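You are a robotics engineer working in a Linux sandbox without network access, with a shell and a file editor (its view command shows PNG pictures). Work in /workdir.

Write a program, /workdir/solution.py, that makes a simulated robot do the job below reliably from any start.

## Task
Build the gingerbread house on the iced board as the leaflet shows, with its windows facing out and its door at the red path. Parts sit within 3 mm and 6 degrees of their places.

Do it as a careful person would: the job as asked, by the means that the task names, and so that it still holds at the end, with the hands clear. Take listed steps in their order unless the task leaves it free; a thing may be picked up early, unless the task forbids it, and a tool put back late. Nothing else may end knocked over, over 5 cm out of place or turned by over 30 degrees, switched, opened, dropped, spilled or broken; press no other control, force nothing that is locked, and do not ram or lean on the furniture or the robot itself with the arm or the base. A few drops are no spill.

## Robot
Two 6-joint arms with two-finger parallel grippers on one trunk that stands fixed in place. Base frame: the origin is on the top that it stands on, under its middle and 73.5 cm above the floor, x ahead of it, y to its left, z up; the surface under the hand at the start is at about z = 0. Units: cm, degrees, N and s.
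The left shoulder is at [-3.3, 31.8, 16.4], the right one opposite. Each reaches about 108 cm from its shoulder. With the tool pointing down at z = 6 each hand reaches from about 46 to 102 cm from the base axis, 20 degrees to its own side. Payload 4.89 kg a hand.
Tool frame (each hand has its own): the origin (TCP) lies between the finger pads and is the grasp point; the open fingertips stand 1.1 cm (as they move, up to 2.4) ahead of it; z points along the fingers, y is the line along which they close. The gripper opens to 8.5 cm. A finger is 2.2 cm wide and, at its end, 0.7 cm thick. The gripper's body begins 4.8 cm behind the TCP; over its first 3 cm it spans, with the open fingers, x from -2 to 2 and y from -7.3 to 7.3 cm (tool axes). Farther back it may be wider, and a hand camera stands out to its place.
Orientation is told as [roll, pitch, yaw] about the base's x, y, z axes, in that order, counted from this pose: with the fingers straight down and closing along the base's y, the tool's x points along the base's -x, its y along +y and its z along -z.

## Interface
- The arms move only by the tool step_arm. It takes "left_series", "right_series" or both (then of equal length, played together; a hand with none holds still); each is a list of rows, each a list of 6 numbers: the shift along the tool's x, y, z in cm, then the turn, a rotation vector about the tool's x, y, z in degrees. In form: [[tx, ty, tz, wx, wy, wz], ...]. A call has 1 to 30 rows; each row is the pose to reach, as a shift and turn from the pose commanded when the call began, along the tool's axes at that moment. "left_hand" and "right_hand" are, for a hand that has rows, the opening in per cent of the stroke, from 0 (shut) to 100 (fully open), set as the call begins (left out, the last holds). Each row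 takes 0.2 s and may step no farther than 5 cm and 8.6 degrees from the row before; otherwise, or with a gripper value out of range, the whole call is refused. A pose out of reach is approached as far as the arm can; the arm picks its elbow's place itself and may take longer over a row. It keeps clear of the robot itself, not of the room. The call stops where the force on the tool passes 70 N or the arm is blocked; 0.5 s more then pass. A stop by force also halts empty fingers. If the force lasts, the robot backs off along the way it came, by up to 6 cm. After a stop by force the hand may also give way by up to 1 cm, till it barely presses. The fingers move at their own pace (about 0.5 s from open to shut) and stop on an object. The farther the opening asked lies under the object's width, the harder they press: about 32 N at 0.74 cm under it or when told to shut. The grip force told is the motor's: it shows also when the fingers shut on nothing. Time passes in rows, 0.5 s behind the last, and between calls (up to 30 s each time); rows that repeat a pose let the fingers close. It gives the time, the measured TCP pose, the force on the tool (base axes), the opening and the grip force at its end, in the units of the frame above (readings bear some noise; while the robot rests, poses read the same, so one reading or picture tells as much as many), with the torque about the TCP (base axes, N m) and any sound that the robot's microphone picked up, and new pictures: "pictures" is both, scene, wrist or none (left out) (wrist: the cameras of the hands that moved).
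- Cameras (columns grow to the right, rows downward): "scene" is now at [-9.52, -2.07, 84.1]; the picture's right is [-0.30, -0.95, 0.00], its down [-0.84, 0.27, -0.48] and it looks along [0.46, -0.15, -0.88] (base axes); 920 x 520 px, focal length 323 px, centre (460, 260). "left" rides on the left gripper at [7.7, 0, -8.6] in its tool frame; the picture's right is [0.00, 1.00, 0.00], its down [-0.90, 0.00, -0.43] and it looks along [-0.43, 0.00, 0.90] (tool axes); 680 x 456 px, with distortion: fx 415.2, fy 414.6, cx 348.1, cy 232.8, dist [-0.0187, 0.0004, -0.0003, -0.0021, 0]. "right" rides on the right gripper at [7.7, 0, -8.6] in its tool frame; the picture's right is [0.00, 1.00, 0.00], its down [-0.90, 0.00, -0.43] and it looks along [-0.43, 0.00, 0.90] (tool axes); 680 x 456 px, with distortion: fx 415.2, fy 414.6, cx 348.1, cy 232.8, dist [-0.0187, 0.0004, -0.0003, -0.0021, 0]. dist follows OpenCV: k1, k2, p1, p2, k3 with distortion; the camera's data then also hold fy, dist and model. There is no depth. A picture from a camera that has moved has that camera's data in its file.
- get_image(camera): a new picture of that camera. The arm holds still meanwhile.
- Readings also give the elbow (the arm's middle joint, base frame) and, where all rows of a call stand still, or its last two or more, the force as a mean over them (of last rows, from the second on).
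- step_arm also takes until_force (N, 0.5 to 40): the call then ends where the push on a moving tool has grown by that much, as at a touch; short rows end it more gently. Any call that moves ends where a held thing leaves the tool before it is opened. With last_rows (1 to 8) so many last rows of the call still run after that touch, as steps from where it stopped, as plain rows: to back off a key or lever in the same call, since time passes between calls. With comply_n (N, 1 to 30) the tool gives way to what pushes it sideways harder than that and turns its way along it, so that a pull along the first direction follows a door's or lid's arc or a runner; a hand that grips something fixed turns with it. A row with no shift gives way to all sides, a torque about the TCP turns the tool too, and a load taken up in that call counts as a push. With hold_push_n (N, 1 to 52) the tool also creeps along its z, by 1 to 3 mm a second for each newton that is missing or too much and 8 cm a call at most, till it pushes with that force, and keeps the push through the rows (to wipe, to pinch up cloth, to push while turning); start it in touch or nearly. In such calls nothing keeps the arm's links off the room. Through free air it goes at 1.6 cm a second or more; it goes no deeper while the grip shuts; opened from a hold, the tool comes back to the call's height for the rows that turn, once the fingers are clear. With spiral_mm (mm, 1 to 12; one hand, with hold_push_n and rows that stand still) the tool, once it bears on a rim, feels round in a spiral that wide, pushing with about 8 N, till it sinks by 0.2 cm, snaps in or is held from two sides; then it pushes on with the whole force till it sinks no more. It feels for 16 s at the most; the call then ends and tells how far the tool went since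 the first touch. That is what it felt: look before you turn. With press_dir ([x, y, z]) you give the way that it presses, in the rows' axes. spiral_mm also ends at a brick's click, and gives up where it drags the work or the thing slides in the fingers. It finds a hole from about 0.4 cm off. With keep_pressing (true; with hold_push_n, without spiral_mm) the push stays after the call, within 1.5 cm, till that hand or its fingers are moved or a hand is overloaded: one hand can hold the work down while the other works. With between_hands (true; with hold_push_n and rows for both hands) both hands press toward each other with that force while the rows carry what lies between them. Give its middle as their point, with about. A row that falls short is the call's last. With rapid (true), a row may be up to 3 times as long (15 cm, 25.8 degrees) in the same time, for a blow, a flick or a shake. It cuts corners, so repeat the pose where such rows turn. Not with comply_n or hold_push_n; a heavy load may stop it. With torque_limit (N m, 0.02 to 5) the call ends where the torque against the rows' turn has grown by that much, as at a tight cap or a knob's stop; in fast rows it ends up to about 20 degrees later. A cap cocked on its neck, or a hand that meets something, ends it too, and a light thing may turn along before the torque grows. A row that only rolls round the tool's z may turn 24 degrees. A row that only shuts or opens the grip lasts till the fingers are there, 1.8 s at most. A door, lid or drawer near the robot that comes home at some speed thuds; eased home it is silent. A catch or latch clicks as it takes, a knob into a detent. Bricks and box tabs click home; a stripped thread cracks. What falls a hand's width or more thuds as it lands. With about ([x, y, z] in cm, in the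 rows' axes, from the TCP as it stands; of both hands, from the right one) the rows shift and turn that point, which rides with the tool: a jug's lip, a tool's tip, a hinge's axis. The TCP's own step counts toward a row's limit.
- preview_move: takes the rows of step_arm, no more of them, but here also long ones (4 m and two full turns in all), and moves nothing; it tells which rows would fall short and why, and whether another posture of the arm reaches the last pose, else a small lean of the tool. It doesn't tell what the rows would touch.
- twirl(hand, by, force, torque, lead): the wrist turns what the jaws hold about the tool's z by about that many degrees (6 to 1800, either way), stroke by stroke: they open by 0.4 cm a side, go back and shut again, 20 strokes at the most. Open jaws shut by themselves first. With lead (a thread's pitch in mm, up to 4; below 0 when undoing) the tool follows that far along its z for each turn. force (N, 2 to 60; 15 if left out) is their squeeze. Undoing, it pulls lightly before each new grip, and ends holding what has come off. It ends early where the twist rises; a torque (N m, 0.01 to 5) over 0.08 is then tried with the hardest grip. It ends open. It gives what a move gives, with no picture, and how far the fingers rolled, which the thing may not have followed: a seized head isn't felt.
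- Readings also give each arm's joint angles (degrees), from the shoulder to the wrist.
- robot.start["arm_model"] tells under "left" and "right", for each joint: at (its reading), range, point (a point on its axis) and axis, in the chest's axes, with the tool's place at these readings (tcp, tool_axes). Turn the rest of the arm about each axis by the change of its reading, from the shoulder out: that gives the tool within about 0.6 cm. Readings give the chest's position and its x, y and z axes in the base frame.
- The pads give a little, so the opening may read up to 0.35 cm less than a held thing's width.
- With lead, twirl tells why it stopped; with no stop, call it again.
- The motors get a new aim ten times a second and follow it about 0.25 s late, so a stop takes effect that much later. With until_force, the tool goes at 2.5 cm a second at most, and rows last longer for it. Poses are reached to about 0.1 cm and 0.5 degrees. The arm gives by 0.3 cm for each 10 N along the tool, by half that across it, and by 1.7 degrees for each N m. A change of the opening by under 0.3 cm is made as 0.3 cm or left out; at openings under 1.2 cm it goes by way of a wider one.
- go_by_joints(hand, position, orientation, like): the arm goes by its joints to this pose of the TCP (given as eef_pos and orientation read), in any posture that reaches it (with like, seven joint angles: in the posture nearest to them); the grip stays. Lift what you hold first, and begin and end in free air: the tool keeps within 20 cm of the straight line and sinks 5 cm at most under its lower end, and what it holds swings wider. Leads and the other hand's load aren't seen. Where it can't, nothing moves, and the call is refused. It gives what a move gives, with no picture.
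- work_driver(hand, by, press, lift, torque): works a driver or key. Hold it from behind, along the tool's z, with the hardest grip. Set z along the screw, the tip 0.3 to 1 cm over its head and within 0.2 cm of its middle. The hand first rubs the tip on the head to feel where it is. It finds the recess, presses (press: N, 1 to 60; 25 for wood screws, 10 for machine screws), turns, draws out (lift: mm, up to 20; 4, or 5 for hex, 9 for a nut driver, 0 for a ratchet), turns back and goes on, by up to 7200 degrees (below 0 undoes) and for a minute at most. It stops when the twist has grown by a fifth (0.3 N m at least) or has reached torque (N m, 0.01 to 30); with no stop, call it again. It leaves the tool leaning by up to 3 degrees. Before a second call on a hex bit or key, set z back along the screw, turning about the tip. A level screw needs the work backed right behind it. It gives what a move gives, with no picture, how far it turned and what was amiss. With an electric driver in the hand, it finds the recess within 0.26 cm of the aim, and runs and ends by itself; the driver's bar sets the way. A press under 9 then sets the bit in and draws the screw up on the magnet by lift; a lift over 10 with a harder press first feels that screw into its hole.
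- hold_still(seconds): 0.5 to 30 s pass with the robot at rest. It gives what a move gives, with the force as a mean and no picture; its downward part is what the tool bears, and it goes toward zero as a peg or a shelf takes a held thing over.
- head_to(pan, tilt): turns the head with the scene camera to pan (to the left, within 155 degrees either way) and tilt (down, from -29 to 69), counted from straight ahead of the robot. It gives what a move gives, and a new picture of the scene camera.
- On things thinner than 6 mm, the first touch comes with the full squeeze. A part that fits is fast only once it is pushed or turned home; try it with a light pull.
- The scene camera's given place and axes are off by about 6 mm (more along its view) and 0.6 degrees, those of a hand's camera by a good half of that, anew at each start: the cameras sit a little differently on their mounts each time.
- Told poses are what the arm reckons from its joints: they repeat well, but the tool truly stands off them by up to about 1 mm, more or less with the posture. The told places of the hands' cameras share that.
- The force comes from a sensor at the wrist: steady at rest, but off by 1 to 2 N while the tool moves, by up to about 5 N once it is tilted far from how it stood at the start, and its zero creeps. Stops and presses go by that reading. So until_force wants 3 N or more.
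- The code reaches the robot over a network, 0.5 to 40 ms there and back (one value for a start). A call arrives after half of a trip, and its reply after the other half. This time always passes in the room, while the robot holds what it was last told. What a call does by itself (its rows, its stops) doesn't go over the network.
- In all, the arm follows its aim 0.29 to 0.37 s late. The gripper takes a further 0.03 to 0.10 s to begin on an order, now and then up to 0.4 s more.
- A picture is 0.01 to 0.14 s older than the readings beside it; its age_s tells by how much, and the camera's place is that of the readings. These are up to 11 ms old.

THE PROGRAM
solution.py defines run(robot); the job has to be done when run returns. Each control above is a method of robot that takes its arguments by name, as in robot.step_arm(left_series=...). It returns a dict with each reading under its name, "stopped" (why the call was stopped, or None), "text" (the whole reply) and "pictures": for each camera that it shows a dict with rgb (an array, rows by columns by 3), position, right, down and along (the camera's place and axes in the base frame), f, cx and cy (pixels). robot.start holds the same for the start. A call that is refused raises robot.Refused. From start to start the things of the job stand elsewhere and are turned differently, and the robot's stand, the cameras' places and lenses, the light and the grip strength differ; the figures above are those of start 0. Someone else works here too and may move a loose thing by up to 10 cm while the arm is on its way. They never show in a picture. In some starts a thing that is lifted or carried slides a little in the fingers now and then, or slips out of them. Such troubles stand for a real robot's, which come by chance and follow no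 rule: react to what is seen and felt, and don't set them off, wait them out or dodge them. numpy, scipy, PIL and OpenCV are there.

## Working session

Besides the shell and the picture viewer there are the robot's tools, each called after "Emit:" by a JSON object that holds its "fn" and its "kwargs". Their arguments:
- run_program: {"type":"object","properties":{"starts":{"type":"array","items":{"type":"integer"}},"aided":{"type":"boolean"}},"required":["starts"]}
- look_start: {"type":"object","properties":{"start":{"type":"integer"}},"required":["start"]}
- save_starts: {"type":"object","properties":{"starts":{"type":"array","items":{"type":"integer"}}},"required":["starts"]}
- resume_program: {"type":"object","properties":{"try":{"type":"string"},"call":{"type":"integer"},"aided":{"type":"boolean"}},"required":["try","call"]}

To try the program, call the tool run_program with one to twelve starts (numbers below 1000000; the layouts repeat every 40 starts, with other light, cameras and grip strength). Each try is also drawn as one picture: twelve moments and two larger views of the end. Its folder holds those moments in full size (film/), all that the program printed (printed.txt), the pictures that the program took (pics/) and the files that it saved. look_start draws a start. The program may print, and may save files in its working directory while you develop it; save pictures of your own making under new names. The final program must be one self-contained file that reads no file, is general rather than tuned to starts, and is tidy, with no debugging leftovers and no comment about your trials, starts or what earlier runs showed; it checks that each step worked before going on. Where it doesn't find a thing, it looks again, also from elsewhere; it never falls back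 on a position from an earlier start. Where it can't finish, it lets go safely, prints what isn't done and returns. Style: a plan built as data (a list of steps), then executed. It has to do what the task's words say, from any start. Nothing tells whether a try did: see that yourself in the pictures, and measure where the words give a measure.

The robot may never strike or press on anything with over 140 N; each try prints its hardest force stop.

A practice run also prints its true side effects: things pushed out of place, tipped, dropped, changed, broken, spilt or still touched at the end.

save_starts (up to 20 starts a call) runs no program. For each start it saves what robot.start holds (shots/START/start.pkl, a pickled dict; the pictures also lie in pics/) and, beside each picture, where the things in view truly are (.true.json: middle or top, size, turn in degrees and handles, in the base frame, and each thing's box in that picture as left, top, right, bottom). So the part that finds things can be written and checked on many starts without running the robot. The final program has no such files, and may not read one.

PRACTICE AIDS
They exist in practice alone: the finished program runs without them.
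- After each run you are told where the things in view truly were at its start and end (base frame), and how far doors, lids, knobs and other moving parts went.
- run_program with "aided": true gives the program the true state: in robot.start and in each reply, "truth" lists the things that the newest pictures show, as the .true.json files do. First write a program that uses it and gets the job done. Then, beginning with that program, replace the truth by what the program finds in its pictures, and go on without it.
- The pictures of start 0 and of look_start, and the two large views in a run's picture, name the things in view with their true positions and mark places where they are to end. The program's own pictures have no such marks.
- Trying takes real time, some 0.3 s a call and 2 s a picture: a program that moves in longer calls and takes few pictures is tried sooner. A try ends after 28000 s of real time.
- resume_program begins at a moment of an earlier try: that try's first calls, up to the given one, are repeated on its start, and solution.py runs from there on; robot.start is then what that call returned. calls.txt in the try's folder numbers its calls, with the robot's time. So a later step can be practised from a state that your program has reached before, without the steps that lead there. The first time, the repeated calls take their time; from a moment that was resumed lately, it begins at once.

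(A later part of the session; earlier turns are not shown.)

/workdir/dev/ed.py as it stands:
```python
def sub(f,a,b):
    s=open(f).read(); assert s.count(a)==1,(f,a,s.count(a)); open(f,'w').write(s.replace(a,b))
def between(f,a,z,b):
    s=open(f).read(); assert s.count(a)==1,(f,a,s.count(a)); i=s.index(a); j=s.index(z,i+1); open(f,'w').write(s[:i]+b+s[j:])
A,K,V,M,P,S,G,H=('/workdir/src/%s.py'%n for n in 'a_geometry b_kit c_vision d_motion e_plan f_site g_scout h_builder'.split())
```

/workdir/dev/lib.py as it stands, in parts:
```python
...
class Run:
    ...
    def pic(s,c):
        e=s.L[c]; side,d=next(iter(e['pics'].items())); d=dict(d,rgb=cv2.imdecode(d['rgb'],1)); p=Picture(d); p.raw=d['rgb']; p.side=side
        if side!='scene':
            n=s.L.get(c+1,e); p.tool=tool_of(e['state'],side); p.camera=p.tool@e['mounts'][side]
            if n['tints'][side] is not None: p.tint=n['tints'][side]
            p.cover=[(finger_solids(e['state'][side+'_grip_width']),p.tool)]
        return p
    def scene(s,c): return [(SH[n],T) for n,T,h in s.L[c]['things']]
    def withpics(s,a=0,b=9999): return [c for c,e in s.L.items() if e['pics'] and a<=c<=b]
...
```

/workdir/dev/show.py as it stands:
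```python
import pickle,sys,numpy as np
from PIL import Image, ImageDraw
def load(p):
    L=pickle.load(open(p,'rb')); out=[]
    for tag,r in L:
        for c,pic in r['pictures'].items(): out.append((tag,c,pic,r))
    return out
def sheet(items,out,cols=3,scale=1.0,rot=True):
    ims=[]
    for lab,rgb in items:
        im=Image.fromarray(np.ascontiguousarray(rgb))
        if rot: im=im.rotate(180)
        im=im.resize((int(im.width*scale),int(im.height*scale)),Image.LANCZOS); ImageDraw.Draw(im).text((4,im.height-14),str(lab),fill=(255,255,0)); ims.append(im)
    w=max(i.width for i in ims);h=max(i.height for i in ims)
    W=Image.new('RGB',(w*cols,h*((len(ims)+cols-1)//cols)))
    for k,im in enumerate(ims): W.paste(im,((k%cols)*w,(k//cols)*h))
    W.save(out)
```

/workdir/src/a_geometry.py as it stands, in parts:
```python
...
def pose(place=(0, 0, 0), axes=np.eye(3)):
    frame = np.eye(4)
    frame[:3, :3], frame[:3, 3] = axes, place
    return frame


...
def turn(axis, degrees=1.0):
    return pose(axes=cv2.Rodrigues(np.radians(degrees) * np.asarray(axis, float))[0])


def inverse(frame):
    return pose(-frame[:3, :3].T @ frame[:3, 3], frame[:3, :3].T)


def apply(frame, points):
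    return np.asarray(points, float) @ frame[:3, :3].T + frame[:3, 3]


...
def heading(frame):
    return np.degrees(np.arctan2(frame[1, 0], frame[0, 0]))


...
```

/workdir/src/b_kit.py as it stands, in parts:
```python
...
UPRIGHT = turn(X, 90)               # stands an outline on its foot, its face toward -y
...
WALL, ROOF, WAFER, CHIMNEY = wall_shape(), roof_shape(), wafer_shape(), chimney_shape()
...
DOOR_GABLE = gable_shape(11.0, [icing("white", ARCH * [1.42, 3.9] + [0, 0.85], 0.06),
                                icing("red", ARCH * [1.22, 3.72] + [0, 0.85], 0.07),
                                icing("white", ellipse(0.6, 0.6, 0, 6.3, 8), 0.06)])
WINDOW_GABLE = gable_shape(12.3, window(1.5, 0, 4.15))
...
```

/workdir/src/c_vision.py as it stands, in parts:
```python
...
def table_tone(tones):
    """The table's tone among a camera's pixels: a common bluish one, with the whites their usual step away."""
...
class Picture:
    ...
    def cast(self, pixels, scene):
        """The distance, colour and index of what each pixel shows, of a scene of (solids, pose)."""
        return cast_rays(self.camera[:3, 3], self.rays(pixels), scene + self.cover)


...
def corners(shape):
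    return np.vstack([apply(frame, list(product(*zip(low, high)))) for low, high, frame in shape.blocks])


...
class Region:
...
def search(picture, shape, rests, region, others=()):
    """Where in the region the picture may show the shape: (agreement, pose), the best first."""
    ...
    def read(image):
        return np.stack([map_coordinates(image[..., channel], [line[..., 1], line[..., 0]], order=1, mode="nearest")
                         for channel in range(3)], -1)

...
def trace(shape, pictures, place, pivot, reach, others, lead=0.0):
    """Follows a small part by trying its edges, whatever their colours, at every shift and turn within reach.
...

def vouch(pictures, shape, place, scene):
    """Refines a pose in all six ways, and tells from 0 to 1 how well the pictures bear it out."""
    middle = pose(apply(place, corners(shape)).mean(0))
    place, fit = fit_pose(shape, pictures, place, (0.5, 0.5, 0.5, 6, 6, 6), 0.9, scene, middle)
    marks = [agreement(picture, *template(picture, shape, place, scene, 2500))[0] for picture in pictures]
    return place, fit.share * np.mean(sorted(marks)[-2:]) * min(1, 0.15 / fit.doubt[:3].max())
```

```bash
cd /workdir; cat > /tmp/e.py <<'EOF'
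exec(open('/workdir/dev/ed.py').read())
# --- which way round
sub(V,'''def vouch(pictures, shape, place, scene):''','''def flips(shape):
    """The half turns that leave the outline of the shape's main solid about as it is."""
    body = shape.solids[0]
    middle = pose(apply(body.frame, body.middle))
    return [middle @ turn(axis, 180) @ inverse(middle) for axis in ((Z,) if body.frame is UPRIGHT else (X, Y, Z))]


def preference(pictures, shape, place, rival, scene):
    """Above 0 where the pixels that would tell two poses apart speak for the rival."""
    total = 0.0
    for picture in pictures:
        outline = picture.pixels(np.vstack([apply(each, corners(shape)) for each in (place, rival)]))
        low, high = np.clip([outline.min(0), outline.max(0)], 0, picture.size - 1).astype(int)
        pixels = np.mgrid[low[0]:high[0]:2, low[1]:high[1]:2].reshape(2, -1).T
        colours = np.array([picture.cast(pixels, [(shape.solids, each), *scene])[1] for each in (place, rival)])
        chances = picture.chances()[pixels[:, 1], pixels[:, 0], colours].astype(float)
        total += np.diff(np.log(chances + 0.1), axis=0)[0, colours.min(0) >= 0].sum()
    return total


def vouch(pictures, shape, place, scene):''')
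EOF
python /tmp/e.py; cat > dev/flip.py <<'EOF'
exec(open('/workdir/dev/lib.py').read())
import re
NM={'wall':(WALL,),'gable':(DOOR_GABLE,WINDOW_GABLE),'roof':(ROOF,),'wafer':(WAFER,),'chimney':(CHIMNEY,)}
def fix(R):
    S={}
    for c in R.withpics():
        e=R.L[c]; side=next(iter(e['pics']))
        if len(S.setdefault(side,[]))<16: S[side]+=R.pic(c).samples
    return {k:table_tone(np.vstack(v)) for k,v in S.items()}
for name in sys.argv[2:]:
    R=Run(name); L=open(f'/workdir/runs/{name}/trace.txt').read().split('\n'); tints=fix(R); out=[]
    for i,l in enumerate(L):
        m=re.search(r'\[(\d+) .*NOTED (\w+) <([-\d.]+),([-\d.]+),([-\d.]+).*> (.*?) \(array\(\[(.*?)\]\), ([-\d.]+), (\d+)',l)
        if not m or m.group(2) not in NM: continue
        seek='seek' in L[i-1]
        if seek!=(sys.argv[1]=='seek'): continue
        c=int(m.group(1)); sc=R.scene(c+1) if c+1 in R.L else None
        if sc is None: continue
        p=np.array(m.group(3,4,5),float); k=min([j for j,(s,T) in enumerate(sc) if s in NM[m.group(2)]],key=lambda j:np.linalg.norm(sc[j][1][:3,3]-p))
        sh,T=sc[k]; lost=R.L[c+1]['lost']; others=[(s.solids,t) for j,(s,t) in enumerate(sc) if j!=k and j not in lost]
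        pics=[R.pic(x) for x in R.withpics(c-14,c)[-(4 if seek else 2):]]
        for q in pics: q.tint=tints[q.side]
        if seek:
            t0=time.process_time(); prefs=[round(preference(pics,sh,T,vouch(pics,sh,T@f,others)[0],others)) for f in flips(sh)]
            print(name,c,m.group(2),f'h{heading(T):.0f} z{T[2,2]:.2f}','true',m.group(8,9),prefs,f'{time.process_time()-t0:.1f}s')
        elif sh in(WALL,DOOR_GABLE,WINDOW_GABLE): out.append((c,m.group(2),round(preference(pics,sh,T,T@flips(sh)[0],others))))
    if out: print(name,*[f'{c}{n[0]}:{v}' for c,n,v in out])
EOF
(python dev/flip.py seek 052_start239 052_start231 052_start207 048_start46 > /tmp/o1.txt &  python dev/flip.py sits $(cd runs; ls -d 052* 048*) > /tmp/o2.txt; wait); cat /tmp/o1.txt /tmp/o2.txt
```

```text
052_start239 116 gable h88 z1.00 true ('89.0', '1') [-2041] 0.8s
052_start239 130 wall h179 z0.96 true ('179.0', '17') [-1656] 0.6s
052_start239 136 wall h180 z-0.87 true ('-1.0', '27') [47] 0.6s
052_start239 164 wall h179 z0.96 true ('179.0', '17') [-1195] 0.6s
052_start239 171 wall h-1 z0.92 true ('-1.0', '27') [-997] 0.7s
052_start239 200 wall h180 z0.89 true ('-1.0', '27') [1397] 0.8s
052_start231 112 gable h90 z1.00 true ('90.0', '0') [-1934] 0.6s
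052_start231 125 wall h-179 z0.96 true ('-180.0', '17') [-995] 0.6s
052_start231 133 wall h0 z0.96 true ('0.0', '17') [-1374] 0.6s
052_start231 162 wall h0 z0.96 true ('0.0', '17') [-1816] 0.6s
052_start231 167 wall h0 z0.96 true ('0.0', '17') [-2558] 0.6s
052_start231 173 wall h0 z0.96 true ('0.0', '17') [-2502] 0.5s
052_start231 181 wall h-180 z0.96 true ('-180.0', '17') [-1028] 0.5s
052_start231 206 wall h1 z0.96 true ('0.0', '17') [-2196] 0.6s
052_start231 299 roof h179 z-1.00 true ('179.0', '0') [1981, -1407, -207] 0.7s
052_start231 346 roof h134 z1.00 true ('134.0', '0') [-2355, -2464, -3780] 0.8s
052_start231 407 wafer h180 z-1.00 true ('180.0', '0') [-107, -107, -3] 0.6s
052_start231 419 wafer h180 z-1.00 true ('180.0', '0') [-125, -125, 3] 0.6s
052_start231 431 wafer h179 z-1.00 true ('180.0', '0') [-127, -127, 2] 0.6s
052_start231 443 wafer h180 z-1.00 true ('180.0', '0') [-123, -123, 0] 0.6s
052_start231 455 wafer h179 z-1.00 true ('180.0', '0') [-129, -129, 0] 0.6s
052_start231 467 wafer h180 z-1.00 true ('180.0', '0') [-141, -141, 2] 0.6s
052_start231 479 wafer h180 z-1.00 true ('180.0', '0') [-158, -158, -5] 0.6s
052_start231 491 wafer h180 z-1.00 true ('180.0', '0') [-74, -74, 0] 0.6s
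052_start231 503 wafer h179 z-1.00 true ('180.0', '0') [-139, -139, 0] 0.6s
052_start231 515 wafer h179 z-1.00 true ('180.0', '0') [-124, -124, -2] 0.6s
052_start231 527 wafer h180 z-1.00 true ('180.0', '0') [-79, -79, 0] 0.6s
052_start207 112 wall h-178 z1.00 true ('-178.0', '0') [-869] 0.7s
052_start207 174 gable h92 z1.00 true ('92.0', '3') [-1773] 0.5s
052_start207 186 wall h-178 z0.96 true ('-178.0', '17') [-1008] 0.6s
052_start207 194 wall h2 z0.85 true ('2.0', '31') [-1283] 0.6s
052_start207 223 wall h-178 z0.96 true ('-178.0', '17') [-1635] 0.6s
052_start207 229 wall h3 z0.85 true ('2.0', '31') [-2565] 0.5s
052_start207 263 wall h3 z0.85 true ('2.0', '31') [-2170] 0.6s
052_start207 416 wafer h-88 z1.00 true ('91.0', '0') [670, 670, 617] 1.6s
048_start46 50 wall h-1 z0.05 true ('179.0', '90') [1076] 0.7s
048_start46 96 wall h-1 z0.81 true ('-1.0', '36') [-841] 0.5s
048_start46 125 wall h179 z1.00 true ('179.0', '0') [-2040] 0.6s
048_start46 236 roof h-137 z-1.00 true ('-138.0', '0') [172, -1725, -236] 0.7s
048_start46 254 roof h-137 z1.00 true ('-138.0', '0') [-487, -652, -2584] 0.8s
048_start46 272 roof h-136 z1.00 true ('-138.0', '0') [-879, -1141, -3140] 1.0s
048_start46 300 roof h-91 z0.74 true ('-93.0', '40') [-409, -411, -1634] 2.3s
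048_start46 341 roof h-91 z0.77 true ('-93.0', '40') [-841, -890, -2190] 2.0s
048_start41 44w:-120 107w:-677 136g:-991 156g:-224
048_start44 45w:-214 64w:-932 86g:-940 107g:-158
048_start45 50w:-150 70w:-1396 92g:-920 118g:-377
048_start46 149w:-951 170g:-920 191g:-360
048_start48 55w:-429 76w:-512 103g:-516 130g:-435
048_start50 46w:-152 65w:-971 87g:-1009 109g:-691
048_start51 48w:-801 67w:-577 88g:-712 108g:-475
048_start53 51w:-105 70w:-591 92g:-866 118g:-290
048_start56 48w:-219 67w:-916 89g:-873 109g:-259
048_start60 52w:-946 73w:-997 94g:-1012 115g:-188
052_start205 55w:-942 76w:-471 103g:-968 124g:-248
052_start207 132w:-797 214g:-126 254w:-142 287w:-821 317g:-465 344g:-392
052_start208 50w:-925 78w:-432 100g:-507 121g:-245
052_start209 47w:18 72w:-508 94g:-491 114g:-367
052_start212 45w:-53 64w:-1071 86g:-880 107g:-362
052_start218 43w:-131 68w:-927 90g:-903 112g:-701
052_start219 44w:-75 69w:-1101 135g:-1030 156g:-447
052_start220 42w:-128 67w:-985 88g:-975 109g:-210
052_start224 53w:-989 74w:-651 96g:-452 117g:-383
052_start231 52w:-143 72w:-433 153g:-201 199w:46 229w:-785 259g:-458 280g:-462
052_start232 54w:-985 75w:-996 97g:-1001 118g:-225
052_start239 53w:-923 75w:-678 157g:30 191w:-249 225w:74 262g:-528 284g:-730
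```

```bash
cd /workdir && ls && wc -l src/*.py && cat dev/mk.sh && cat dev/ed.py
```

```text
dev
final_v1.py
pics
runs
shots
solution.py
src
src_bak_0450
start0
   139 src/a_geometry.py
   190 src/b_kit.py
   539 src/c_vision.py
   288 src/d_motion.py
   177 src/e_plan.py
   220 src/f_site.py
   303 src/g_scout.py
   531 src/h_builder.py
  2387 total
#!/bin/sh
cd /workdir; cat src/*.py "$@" > solution.py && python -c "import solution" && wc -l solution.py
def sub(f,a,b):
    s=open(f).read(); assert s.count(a)==1,(f,a,s.count(a)); open(f,'w').write(s.replace(a,b))
def between(f,a,z,b):
    s=open(f).read(); assert s.count(a)==1,(f,a,s.count(a)); i=s.index(a); j=s.index(z,i+1); open(f,'w').write(s[:i]+b+s[j:])
A,K,V,M,P,S,G,H=('/workdir/src/%s.py'%n for n in 'a_geometry b_kit c_vision d_motion e_plan f_site g_scout h_builder'.split())
```

```bash
cd /workdir && cat src/h_builder.py
```

```text
# ------------------------------------------------------------------ planning

BACK_OFF = 7.5                      # from a grasp to where the hand looks at it
HOVER = 3.0                         # from a seat's mouth to where the part waits over it
FRONT = np.array([34, 0, 0])        # both arms get there with ease


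@dataclass
class Move:
    """One way to carry a part to a new place."""
    cost: float
    part: Thing
    arm: Arm
    grasp: Grasp
    goal: Thing


class Planner(Scout):
    """Chooses the arm, the grasp and the place for each move."""

    def __init__(self, robot):
        super().__init__(robot)
        self.failures = Counter()       # of each (arm, grasp)

    def options(self, part, spot, grasps):
        """The cost of each (arm, grasp) that can take the part from this spot or leave it there."""
        found = {}
        for arm in self.arms:
            space = self.space(arm, part)
            for grip, group in groupby(grasps, lambda grasp: grasp.grip) if arm.calibrated or not spot.depth else ():
                group = list(group)
                tools = spot.pose @ np.array([grasp.place for grasp in group])
                gaps, home = np.full(len(tools), 9.0), arm.linkage.joints(tools)
                stations = [(tools @ shift(z=-back), grip.opening) for back in np.linspace(0, BACK_OFF, 4)]
                stations += [(pose(out * spot.way_out) @ tools, grip.width)
                             for out in np.linspace(0, spot.depth + HOVER, 4)]
                for poses, width in stations:
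                    good = gaps > 0
                    if good.any():
                        joints = arm.linkage.joints(poses)
                        gaps[good] = np.minimum(gaps[good], space.gap(joints[good], width))
                        gaps[~(np.abs(joints - home).max(1) < 40)] = -1
                costs = np.interp(gaps, (0, 0.3, 1), (5, 2, 0)) + np.maximum(0, 45 - home[:, 2]) / 15
                found.update({(arm, grasp): cost + grasp.cost / 2 + self.failures[arm, grasp]
                              for grasp, cost, gap in zip(group, costs, gaps) if gap > 0})
        return found

    def carry(self, part, takes, goal, leaves):
        """The cheapest way for one hand to bring the part to the goal, as a list of one move; else empty."""
        moves = []
        for arm, grasp in takes.keys() & leaves.keys():
            first, last = arm.linkage.joints([part.pose @ grasp.place, goal.pose @ grasp.place])
            effort = self.effort(arm, first) + np.abs(last - first).max() / 200
            moves.append(Move(takes[arm, grasp] + leaves[arm, grasp] + effort, part, arm, grasp, goal))
        return sorted(moves, key=lambda move: move.cost)[:1]

    def relay(self, part, takes, goal, leaves, tries=20):
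        """Two moves by which one hand lifts the part and the other takes it over; empty if there are none."""
        def hand(grasp):
            stations = np.array([grasp.place @ shift(z=-back) for back in (0, 2.5, 5)])
            return carried(stations, hand_balls(grasp.grip.opening)).reshape(1, -1, 4)

        pairs = sorted(((takes[first] + leaves[second], first, second) for first, second in product(takes, leaves)
                        if first[0] is not second[0]), key=lambda pair: pair[0])
        gaps = [ball_gap(hand(first[1]), hand(second[1]))[0] for _, first, second in pairs[:1500]]
        pairs = sorted(((cost + 2 * max(0, 2.5 - gap), first, second) for (cost, first, second), gap in zip(pairs, gaps)
                        if gap > 1), key=lambda pair: pair[0])
        for cost, first, second in pairs[:2 * tries:2]:
            place = self.meeting(part, first, second)
            if place is not None:
                return [Move(cost, part, *first, part.at(place)), Move(0, part, *second, goal)]
        return []

    def round_trip(self, part, takes, goal, leaves):
        """Three moves by which the part goes to the other hand and comes back in a better grasp; else empty."""
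        for between in product(self.arms, part.kind.rescues):
            back = self.relay(part, {between: 0}, goal, leaves, 2) if between[1].grip in (FACES, ROOF_FACES) else []
            there = self.relay(part, takes, goal, {between: 0}, 2) if back else []
            if there:
                return there[:1] + back
        return []

    def meeting(self, part, *hands):
        """A low pose of the part, over a clear spot, in which both of these (arm, grasp) can hold it; else None."""
        lean = Rotation.align_vectors([-Z], [sum(grasp.place[:3, 2] for _, grasp in hands) + 1e-3])[0].as_matrix()
        frame = pose(axes=lean) @ pose(-corners(part.shape).mean(0))
        spots = np.array(list(product(range(14, 50, 8), range(-36, 24, 8), (8, 13, 19, 26))))
        places = np.array([pose(spot) @ turn(Z, yaw) @ frame for spot, yaw in product(spots, range(0, 360, 30))])
        gaps = block_gap(carried(places, load_balls(part.shape, np.eye(4))), self.space(hands[0][0], part).blocks) - 1
        for (arm, grasp), back in product(hands, (0, BACK_OFF)):
            places, gaps = places[gaps > 1], gaps[gaps > 1]
            joints = arm.linkage.joints(places @ grasp.place @ shift(z=-back))
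            gaps = np.minimum(gaps, self.space(arm, part).gap(joints, grasp.grip.opening))
        places, gaps = places[gaps > 1], gaps[gaps > 1]
        for place in places[np.argsort(places[:, 2, 3] - 2 * np.minimum(gaps, 3))]:
            first, second = (arm.body(arm.linkage.joints(place @ grasp.place))[None] for arm, grasp in hands)
            links = first.shape[1] - len(hand_balls(0))
            if min(ball_gap(first[:, :links], second), ball_gap(second[:, :links], first))[0] > 3.5 and all(
                    self.way_home(arm, arm.linkage.joints(place @ grasp.place @ shift(z=-BACK_OFF))[0], body[0], part)
                    for (arm, grasp), body in zip(hands[::-1], (first, second))):
                return place
        return None

    def clear_spots(self, part):
        """Frames on the table, turned every way, with room for the part; those between it and the board first."""
        spots = Region(self.site.bench, (-8, -36), (52, 10)).grid(3)
        points = np.c_[spots, np.zeros(len(spots))][:, None]
        reach = min(np.linalg.norm(corners(part.shape), axis=1).max(), 7)
        blocks = [(low - 9 * Z, high + 9 * Z, frame, 1)
                  for low, high, frame, _ in self.space(self.arms[0], part).blocks]
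        robot = np.vstack([self.space(arm).rest for arm in self.arms])
        room = np.minimum(block_gap(points + [0, 0, 8, 0], blocks) - 1.5, ball_gap(points, robot) - 6)
        room *= spots[:, 0] > 12
        spots = spots[room > min(reach, room.max() - 0.5)]
        order = np.argsort(np.linalg.norm(spots - (part.middle + self.board.middle) / 2, axis=1))
        return [place for spot in spots[order][:45:3] for place in turns(pose(spot), 45)]

    def stops(self, part):
        """Where the part could be set down on its way: in a rack, or lying as it came."""
        if part.kind.rest is None:
            return self.site.slots(part)
        return [part.at(spot @ part.kind.rest) for spot in self.clear_spots(part)]

    def anywhere(self, part):
        """Where the held part could be let go just over the table: as it hangs, or with the fingers straight down."""
        spots, hand = [], hand_balls(part.grasp.grip.width)
        for tool in (pose(axes=DOWN), part.holder.tool):
            place, balls = tool @ part.place, carried(tool[None], hand)[0]
            points = apply(place, corners(part.shape))
            foot = np.r_[points.mean(0)[:2], min(points[:, 2].min(), (balls[:, 2] - balls[:, 3]).min() - 0.15)]
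            spots += [replace(part.at(spot @ pose(-foot) @ place), askew=True) for spot in self.clear_spots(part)]
        return spots

    def by_stop(self, way, part, takes, ends):
        """A way to a stop from which the part can be carried on to one of the ends, with the cost of both legs."""
        grasps, plans = part.kind.grasps + part.kind.rescues, []
        for stop in self.stops(part) if takes else ():
            there = self.options(part, stop, grasps)
            onward = [cost + there[hand] for _, leaves in ends for hand, cost in leaves.items() if hand in there]
            moves = way(part, takes, stop, there) if onward else []
            if moves:
                plans.append([replace(moves[0], cost=moves[0].cost + min(onward)), *moves[1:]])
            if len(plans) == (5 if way == self.carry else 1):
                break
        return plans

    def moves(self, step, parts, now=True):
        """The moves that bring one of the parts into the step's seat now, or else to a stop on the way there."""
        kind, best = step.kind, (np.inf, [])
        takes = {part: self.options(part, part, kind.grasps + kind.rescues) for part in parts}
        ends = {part: [(seat, self.options(part, seat, kind.grasps)) for seat in self.site.seats(step)]
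                for part in parts}
        for risk, way, stop in ((0, self.carry, False), (4, self.carry, True), (9, self.relay, False),
                                (13, self.relay, True), (20, self.round_trip, False)):
            for part in parts if best[0] > risk + 2 and (now or stop) else ():
                plans = (self.by_stop(way, part, takes[part], ends[part]) if stop
                         else [way(part, takes[part], *end) for end in ends[part]])
                plans = [(risk + moves[0].cost, moves) for moves in plans if moves]
                best = min([best, *plans], key=lambda plan: plan[0])
        return best[1]

    def choose(self, step):
        """The next moves for this step. Whatever has fallen in its way goes first, then a part that lies askew."""
        parts = [part for part in self.site.all(step.kind.shape) if part.step is None]
        needed = self.site.seats(step)[:1] + [part for part in parts if part.askew]
        for other in self.site.things:
            if other.askew and other not in parts and any(map(other.touches, needed)):
                later = next(later for later in self.site.undone() if later.kind is other.kind)
                moves = self.moves(later, [other], now=False)
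                if moves:
                    return moves
        for part in parts:
            if part.shape is LOLLIPOP and part.depth:       # it leans in its hole, and looks alike all round
                part.place = min(turns(part.place, 15), key=lambda place: min(
                    self.options(part, replace(part, place=place), step.kind.grasps).values(), default=np.inf))
        for askew in (True, False):
            moves = self.moves(step, [part for part in parts if part.askew == askew])
            if moves:
                return moves
        for part in parts:
            part.lost = part.holder is None         # it may not lie as it seemed to
        self.site.caution *= 0.6
        raise Setback(f"found no way to reach the {step.kind.name}")

    def leeway(self, arm, part, spot):
        """The least room round the hand as it leaves the part there, as that truly sits in the fingers."""
        tools = [spot.pose @ inverse(part.place) @ shift(z=-back) for back in np.linspace(0, BACK_OFF, 4)]
        return self.space(arm, part).gap(arm.linkage.joints(tools), part.grasp.grip.opening).min()

    def waiting(self, arm, part, seat):
        """The tool's pose over the seat: if it can be, so high that no slide in the fingers makes the part touch."""
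        tool = seat.pose @ inverse(part.place)
        slide = apply(seat.pose, corners(part.shape))[:, 2].max() - apply(tool, PINCH * Z)[2]
        high, low = (pose((seat.depth + height) * seat.way_out) @ tool for height in (max(HOVER, slide + 1), HOVER))
        return high if self.space(arm, part).gap(arm.linkage.joints(high), arm.width)[0] > 1 else low

    def watch_room(self, arm, part, goal):
        """The free arm's room while this one sets its part in."""
        tool, space = goal @ inverse(part.place), self.space(self.other(arm))
        space.rest = np.vstack([MAST, *map(arm.body, arm.linkage.joints([arm.tool, tool, tool @ shift(z=-BACK_OFF)]))])
        space.rest[len(MAST):, 3] += 0.6
        return space

    def lookouts(self, arm, part, goal, space):
        """Poses from which the free hand's camera shows how the held part sits in the fingers, the best first."""
        watcher = self.other(arm)
        others, pinch, options = self.site.scene(part) + arm.cover(), arm.tool @ shift(z=PINCH), []
        known = np.eye(3) + 0.1 * insight(arm.view_from(arm.tool), part.shape, part.pose, pinch, self.site.scene(part))
        spot = part.middle + min(-1, (goal - part.pose)[2, 3] / 4) * Z
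        for distance in (22, 30, 40):
            for effort, view in self.views(watcher, [spot], distance, (-15, -30, -45), space):
                gain = insight(watcher.view_from(view), part.shape, part.pose, pinch, others)
                doubt = np.linalg.eigvalsh(known + gain)[0] ** -0.5
                if gain.trace() > 2 and doubt < 0.55:
                    options.append((doubt + 0.02 * effort, view))
        return [view for _, view in sorted(options, key=lambda option: option[0])]

    def showing(self, arm, part):
        """Poses of the tool in free air, toward the robot's middle, that turn the held part to the other arm."""
        inward = unit((FRONT - part.middle) * [1, 1, 0])
        tools = np.array([pose(part.middle + 16 * Z + way * inward) @ turn(Z, yaw) @ pose(-part.middle) @ arm.tool
                          for way, yaw in product((12, 20, 28, 36), range(-120, 121, 15))])
        joints = arm.linkage.joints(tools)
        free = self.space(arm, part).gap(joints, arm.width, load_balls(part.shape, part.place)) > 2
        toward = unit((self.other(arm).linkage.shoulder - tools[:, :3, 3]) * [1, 1, 0])
        marks = np.abs((tools[:, :3, 1] * toward).sum(1)) - span(joints - arm.joints) / 200
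        return tools[free][np.argsort(-marks[free])]


# ------------------------------------------------------------------ building

# Along the pads and across them, from try to try: straight twice, then ever farther out.
NUDGES = [(0, 0), *sorted(product(0.125 * np.arange(-3, 4), 0.115 * np.arange(-2, 3)),
                          key=lambda nudge: np.hypot(nudge[0], 1.7 * nudge[1]))[:19]]
GOES = 12                           # at one step, before giving up
TOUCH = 3.5                         # the force that counts as a touch


class Builder(Planner):
    """Takes parts and sets them in."""

    def sight(self, picture, part):
        """Brings the part's pose up to date; tells whether the picture shows it."""
        if isinstance(part.holder, Arm):
            picture.cover = picture.cover + part.holder.cover()
            self.gauge(part.holder, part, [picture])
        elif part.askew:
            part.pictures = part.pictures[-4:] + [picture]
            place, _ = self.site.measure(part.pictures, part, (0.2, 0.2, 0.2, 2, 2, 2), (0.3, 0.8))
            part.put(place)
            part.lost = self.site.measure([picture], part, (0.1, 0.1, 0.1, 1, 1, 1), (0.25,))[1] < 0.25
            return not part.lost
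        elif part.holder is not None:
            if not self.site.refind(picture, part.holder):
                self.relocate(part.holder)
                return False
            place, share = self.site.measure([picture], part, (0.15, 0.05, 0.02, 0.4, 0.1, 0.4), (0.25,))
            if share > 0.42:
                part.put(place)
        elif not self.site.refind(picture, part):
            self.relocate(part)
            return False
        return True

    def close_in(self, arm, part, grasp):
        """Brings the open fingers round the part, looking again at each stage; False if it has moved."""
        picture = self.travel(arm, part.pose @ grasp.place @ shift(z=-BACK_OFF), grasp.grip.opening)
        for back, leeway, pace in ((3.6, 1.5, 1.0), (0, 0.3, 0.3), (0, 0.4, 0.2)):
            before, last = part.pose, pace < 0.3
            if not self.sight(picture, part) or (part.offset(before) > (leeway, 12)).any():
                return False
            if self.space(arm, part).gap(arm.linkage.joints(part.pose @ grasp.place), grasp.grip.opening)[0] < -0.3:
                return False
            if not arm.follow(arm.line(part.pose @ grasp.place @ shift(z=-back), pace), look=not last, until_force=4):
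                arm.back_off(5)
                raise Setback(f"the hand touched something on its way to the {part.kind.name}")
            picture = None if last else arm.picture()
        return True

    def take(self, arm, part, grasp):
        """Grips the part and lifts it, or takes it over from the other hand; False if it has moved."""
        grip, giver = grasp.grip, part.holder
        if not self.close_in(arm, part, grasp):
            return False
        for squeeze in grip.squeezes:
            arm.grip(max(grip.width + 0.4, 1.3))
            arm.grip(grip.width - squeeze)
            if arm.reading("finger_force") >= grip.hold:
                break
        else:
            self.let_go(arm, grip)
            part.lost = not isinstance(giver, Arm)
            raise Setback(f"the fingers found no hold on the {part.kind.name}")
        off = to_row(inverse(arm.tool) @ part.pose @ grasp.place) * grip.play
        lift, before = (part.depth + HOVER) * part.way_out, part.grasp
        part.go(part.at(from_row(off) @ inverse(grasp.place), arm))
        part.grasp = grasp
        if isinstance(giver, Arm):
            self.let_go(giver, before.grip)
        else:
            arm.follow(arm.line(pose(lift) @ arm.tool, 0.6))
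        self.check_hold(arm, part)
        return True

    def gauge(self, arm, part, pictures, least=0.0, most=np.inf):
        """Follows any slide of the held part, within these bounds, that the pictures show; False if they miss it."""
        pinch, others = arm.tool @ shift(z=PINCH), self.site.scene(part)
        pinch = pinch @ turn(Y, np.degrees(np.arctan2(-pinch[2, 0], -pinch[2, 2])))         # its z points downhill
        if part.shape in SMALL:
            place, share = trace(part.shape, pictures, part.pose, pinch, (0.21, 0, 1.51, 0, 14, 0), others, 1.0)
        else:
            place, share = fit_held(part.shape, pictures, part.pose, pinch, part.grasp.grip, others)
        if part.shape is LOLLIPOP:          # it turns every way between the pads
            (place, share), least = self.site.stick(pictures, part, place), 0
        moved = apply(place, corners(part.shape)) - apply(part.pose, corners(part.shape))
        if share > 0.45 and least < np.linalg.norm(moved, axis=1).max() < most:
            part.put(place)
        return share > 0.3

    def post_watcher(self, arm, part, goal):
        """Brings the free hand to where it sees the held part; gives that arm, or None if it cannot."""
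        watcher, space = self.other(arm), self.watch_room(arm, part, goal)
        for view in self.lookouts(arm, part, goal, space)[:9:2]:
            with suppress(Setback):
                watcher.trail = self.drive(watcher, watcher.linkage.joints(view)[0], STROKE, True, space)
                return watcher
        return None

    def show(self, arm, part, seat):
        """Holds the part out where the other hand's camera can tell how it sits in the fingers, and brings it back."""
        for tool in self.showing(arm, part)[:9:4]:
            self.travel(arm, tool)
            watcher = self.post_watcher(arm, part, part.pose)
            if watcher is not None:
                self.gauge(arm, part, self.pictures(arm, watcher, seat), 0.2)
                break
        self.hover(arm, part, seat)

    def pictures(self, arm, watcher, seat):
        """What the watching hand's camera shows, if there is one, and the working hand's."""
        if watcher is None:
            return [arm.picture()]
        watched, own = watcher.picture(), arm.picture()
        watched.cover = watched.cover + arm.cover()
        if seat.shape in SMALL and seat.holder is self.board:       # these seats have no lead-in
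            self.board.place = self.site.seen([watched, own], self.board)
        return [self.site.aligned(watched, seat.holder), own]

    def let_go(self, arm, grip):
        """Opens the fingers by stages, so that the part is not jolted, and draws the hand back."""
        for width in (grip.width - 0.2, grip.width + 0.15) if grip is CANDY else ():
            arm.grip(width)
        arm.grip(min(grip.width + 1.4, STROKE))
        arm.back_off(BACK_OFF)

    def lower(self, arm, part, goal, way, heights):
        """Lowers the part through these heights over the goal, up to a touch; gives the height that is left."""
        if not arm.follow([pose(height * way) @ goal @ inverse(part.place) for height in heights], until_force=TOUCH):
            self.check_hold(arm, part)
            arm.follow([pose(0.12 * way) @ arm.tool] * 2)
        return (part.pose[:3, 3] - goal[:3, 3]) @ way

    def lay_down(self, arm, part, spot):
        self.travel(arm, shift(z=HOVER) @ spot.pose @ inverse(part.place))
        self.check_hold(arm, part)
        self.lower(arm, part, spot.pose, Z, creep(0.0))
        part.go(spot)
        part.lost = spot.askew or part.shape is LOLLIPOP          # that may roll
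        self.let_go(arm, part.grasp.grip)

    def hover(self, arm, part, seat):
        """Brings the part over its seat, and makes sure where that is."""
        for _ in range(3):
            before = seat.pose
            picture = self.travel(arm, self.waiting(arm, part, seat))
            self.check_hold(arm, part)
            if self.site.refind(picture, seat.holder) and apart(before, seat.pose)[0] < 0.6:
                return
        seat.holder.lost = True
        raise Setback(f"the {part.kind.name}'s seat is out of sight")

    def plumb(self, arm, part, seat, across):
        """Feels how low the held part hangs, by setting it on the rim beside its seat."""
        rim = max((part.at(pose(side * across) @ seat.pose @ shift(z=seat.depth)) for side in (0.7, -0.7)),
                  key=partial(self.leeway, arm, part)).pose
        self.poise(arm, part, rim, HOVER)
        left = self.lower(arm, part, rim, seat.way_out, np.linspace(HOVER, 0.1, 29))
        part.put(pose((0.1 - left) * seat.way_out) @ part.pose)
        self.poise(arm, part, rim, HOVER)

    def set_in(self, arm, part, seat):
        """Sets the held part into its seat on the board or in a rack, feeling for the way in; gives pictures of it."""
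        self.hover(arm, part, seat)
        watcher, grip, plumbed = self.post_watcher(arm, part, seat.pose), part.grasp.grip, False
        along, heights = unit(np.cross(arm.tool[:3, 1], seat.way_out)), creep(seat.depth)
        across, height = np.cross(along, seat.way_out), heights[0]
        for attempt, nudge in enumerate(NUDGES):
            blind, bounds = grip.blind and watcher is None, (0.2 * (not attempt or not watcher), 1.2 if plumbed else 99)
            seen = not blind and self.gauge(arm, part, self.pictures(arm, watcher, seat), *bounds)
            self.check_hold(arm, part)
            if not seen and not plumbed and attempt < 1 + blind:
                self.show(arm, part, seat)
                watcher = watcher and self.post_watcher(arm, part, seat.pose)
            if seat.holder is self.board and self.leeway(arm, part, seat) < -0.6:
                self.poise(arm, part, seat.pose, heights[0])
                raise Setback(f"the {part.kind.name} has turned too far in the fingers")
            aim = pose(nudge[0] * along + nudge[1] * across) @ seat.pose
            self.poise(arm, part, aim, height)
            left = self.lower(arm, part, aim, seat.way_out, heights[heights < height])
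            self.check_hold(arm, part)
            if left < (0.45 if attempt else 0.3) or attempt >= 2 and left < seat.depth - 0.4:
                break
            on_rim, too_high = left > seat.depth - 0.2, left > seat.depth + 0.6
            if attempt == len(NUDGES) - 1 or too_high and plumbed:
                self.poise(arm, part, aim, heights[0])
                raise Setback(f"the {part.kind.name} does not go in")
            afresh = too_high or attempt == 0 and (on_rim or blind) or on_rim and watcher and part.shape in SMALL
            height = heights[0] if afresh else min(left + 0.45, heights[0])
            self.poise(arm, part, aim, height)
            if too_high:
                self.plumb(arm, part, seat, across)
                plumbed = True
        if grip is CANDY and any(nudge):    # it stands only with its ball right over the hole
            self.poise(arm, part, seat.pose, left)
        part.go(seat)
        self.let_go(arm, grip)
        return self.pictures(arm, watcher, seat)

    def poise(self, arm, part, aim, height):
        arm.follow(arm.line(aim @ shift(z=height) @ inverse(part.place), 0.3))

    def deliver(self, arm, part, goal):
        """Leaves the held part at the goal, and sees whether it sits there."""
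        if goal.holder is None:
            self.lay_down(arm, part, goal)
            return
        pictures = self.set_in(arm, part, goal)
        if self.site.sits(pictures, part):
            self.note(part, part.pose, pictures)
        else:
            part.mislay()

    def put_aside(self, places, arm, part):
        """Leaves the held part at the handiest of the places that this function names."""
        places = [place for place in places(part) if self.leeway(arm, part, place) > 0.3]
        if places:
            self.deliver(arm, part, min(places[:24], key=lambda place: part.offset(place.pose)[1]))

    def pass_on(self, arm, part):
        """Hands the held part to the other arm, which leaves it in its seat or at a stop."""
        takes = {(arm, replace(part.grasp, place=inverse(part.place))): 0}
        for goal in self.site.next_seats(part) + self.stops(part)[:24:5]:
            moves = self.relay(part, takes, goal, self.options(part, goal, part.kind.grasps))
            if moves:
                return self.perform(moves)

    def clear_hands(self):
        """Puts back what the hands hold, by the best way that works; what has slipped out counts as lost."""
        to_stop, to_seat, to_table = (partial(self.put_aside, places)
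                                      for places in (self.stops, self.site.next_seats, self.anywhere))
        for part in [part for arm in self.arms for part in self.site.on(arm)]:
            for way in (to_stop, to_stop, to_seat, self.pass_on, to_table):
                with suppress(Setback):
                    if part.holder in self.arms and part.holder.holds(part.grasp.grip):
                        way(part.holder, part)
            if part.holder in self.arms:
                arm = part.holder
                if arm.holds(part.grasp.grip):
                    raise Setback(f"found no place to put the {part.kind.name} down")
                part.mislay()
                arm.follow(arm.line(shift(z=8) @ arm.tool, 1.0))

    def perform(self, moves):
        """Makes the moves; a grasp that goes wrong costs more from then on."""
        for move in moves:
            self.failures[move.arm, move.grasp] += 1
            taken = move.part.holder is move.arm or self.take(move.arm, move.part, move.grasp)
            if taken and move is moves[-1]:
                self.deliver(move.arm, move.part, move.goal)
            elif taken:
                self.travel(move.arm, move.goal.pose @ inverse(move.part.place))
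                self.check_hold(move.arm, move.part)
            self.failures[move.arm, move.grasp] -= 1
            if not taken:
                return

    def do(self, step):
        """Has one go at a step of the plan; after the last one, looks the house over."""
        try:
            self.clear_hands()
            self.prepare()
            if step in self.site.undone()[:1]:
                self.shaken = True          # and so it stays, if anything goes wrong
                moves = self.choose(step)
                fallen = moves[0].part.askew
                self.perform(moves)
                self.shaken = fallen
            if not self.site.undone():
                self.inspect()
        except Setback as setback:
            print(f"{step.name}: {setback}.")

    def withdraw(self):
        """Empties the hands and moves them clear."""
        for action in [self.clear_hands] + [partial(self.make_room, arm) for arm in self.arms]:
            try:
                action()
            except Setback as setback:
                print(f"While withdrawing: {setback}.")


def creep(depth):
    """Heights by which to lower a part into a seat that deep: slowly at the seat's mouth and near its floor."""
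    heights = [depth + HOVER]
    while heights[-1] > -0.15:
        slow = abs(heights[-1] - depth) < 0.45 or heights[-1] < 1.1
        heights.append(max(heights[-1] - (0.07 if slow else 0.2), -0.15))
    return np.array(heights)


def run(robot):
    builder, goes = Builder(robot), Counter()
    while undone := builder.site.undone():
        goes[undone[0]] += 1
        if goes[undone[0]] > GOES:
            print(f"Not done: {', '.join(step.name for step in undone)}.")
            break
        builder.do(undone[0])
    builder.withdraw()
```

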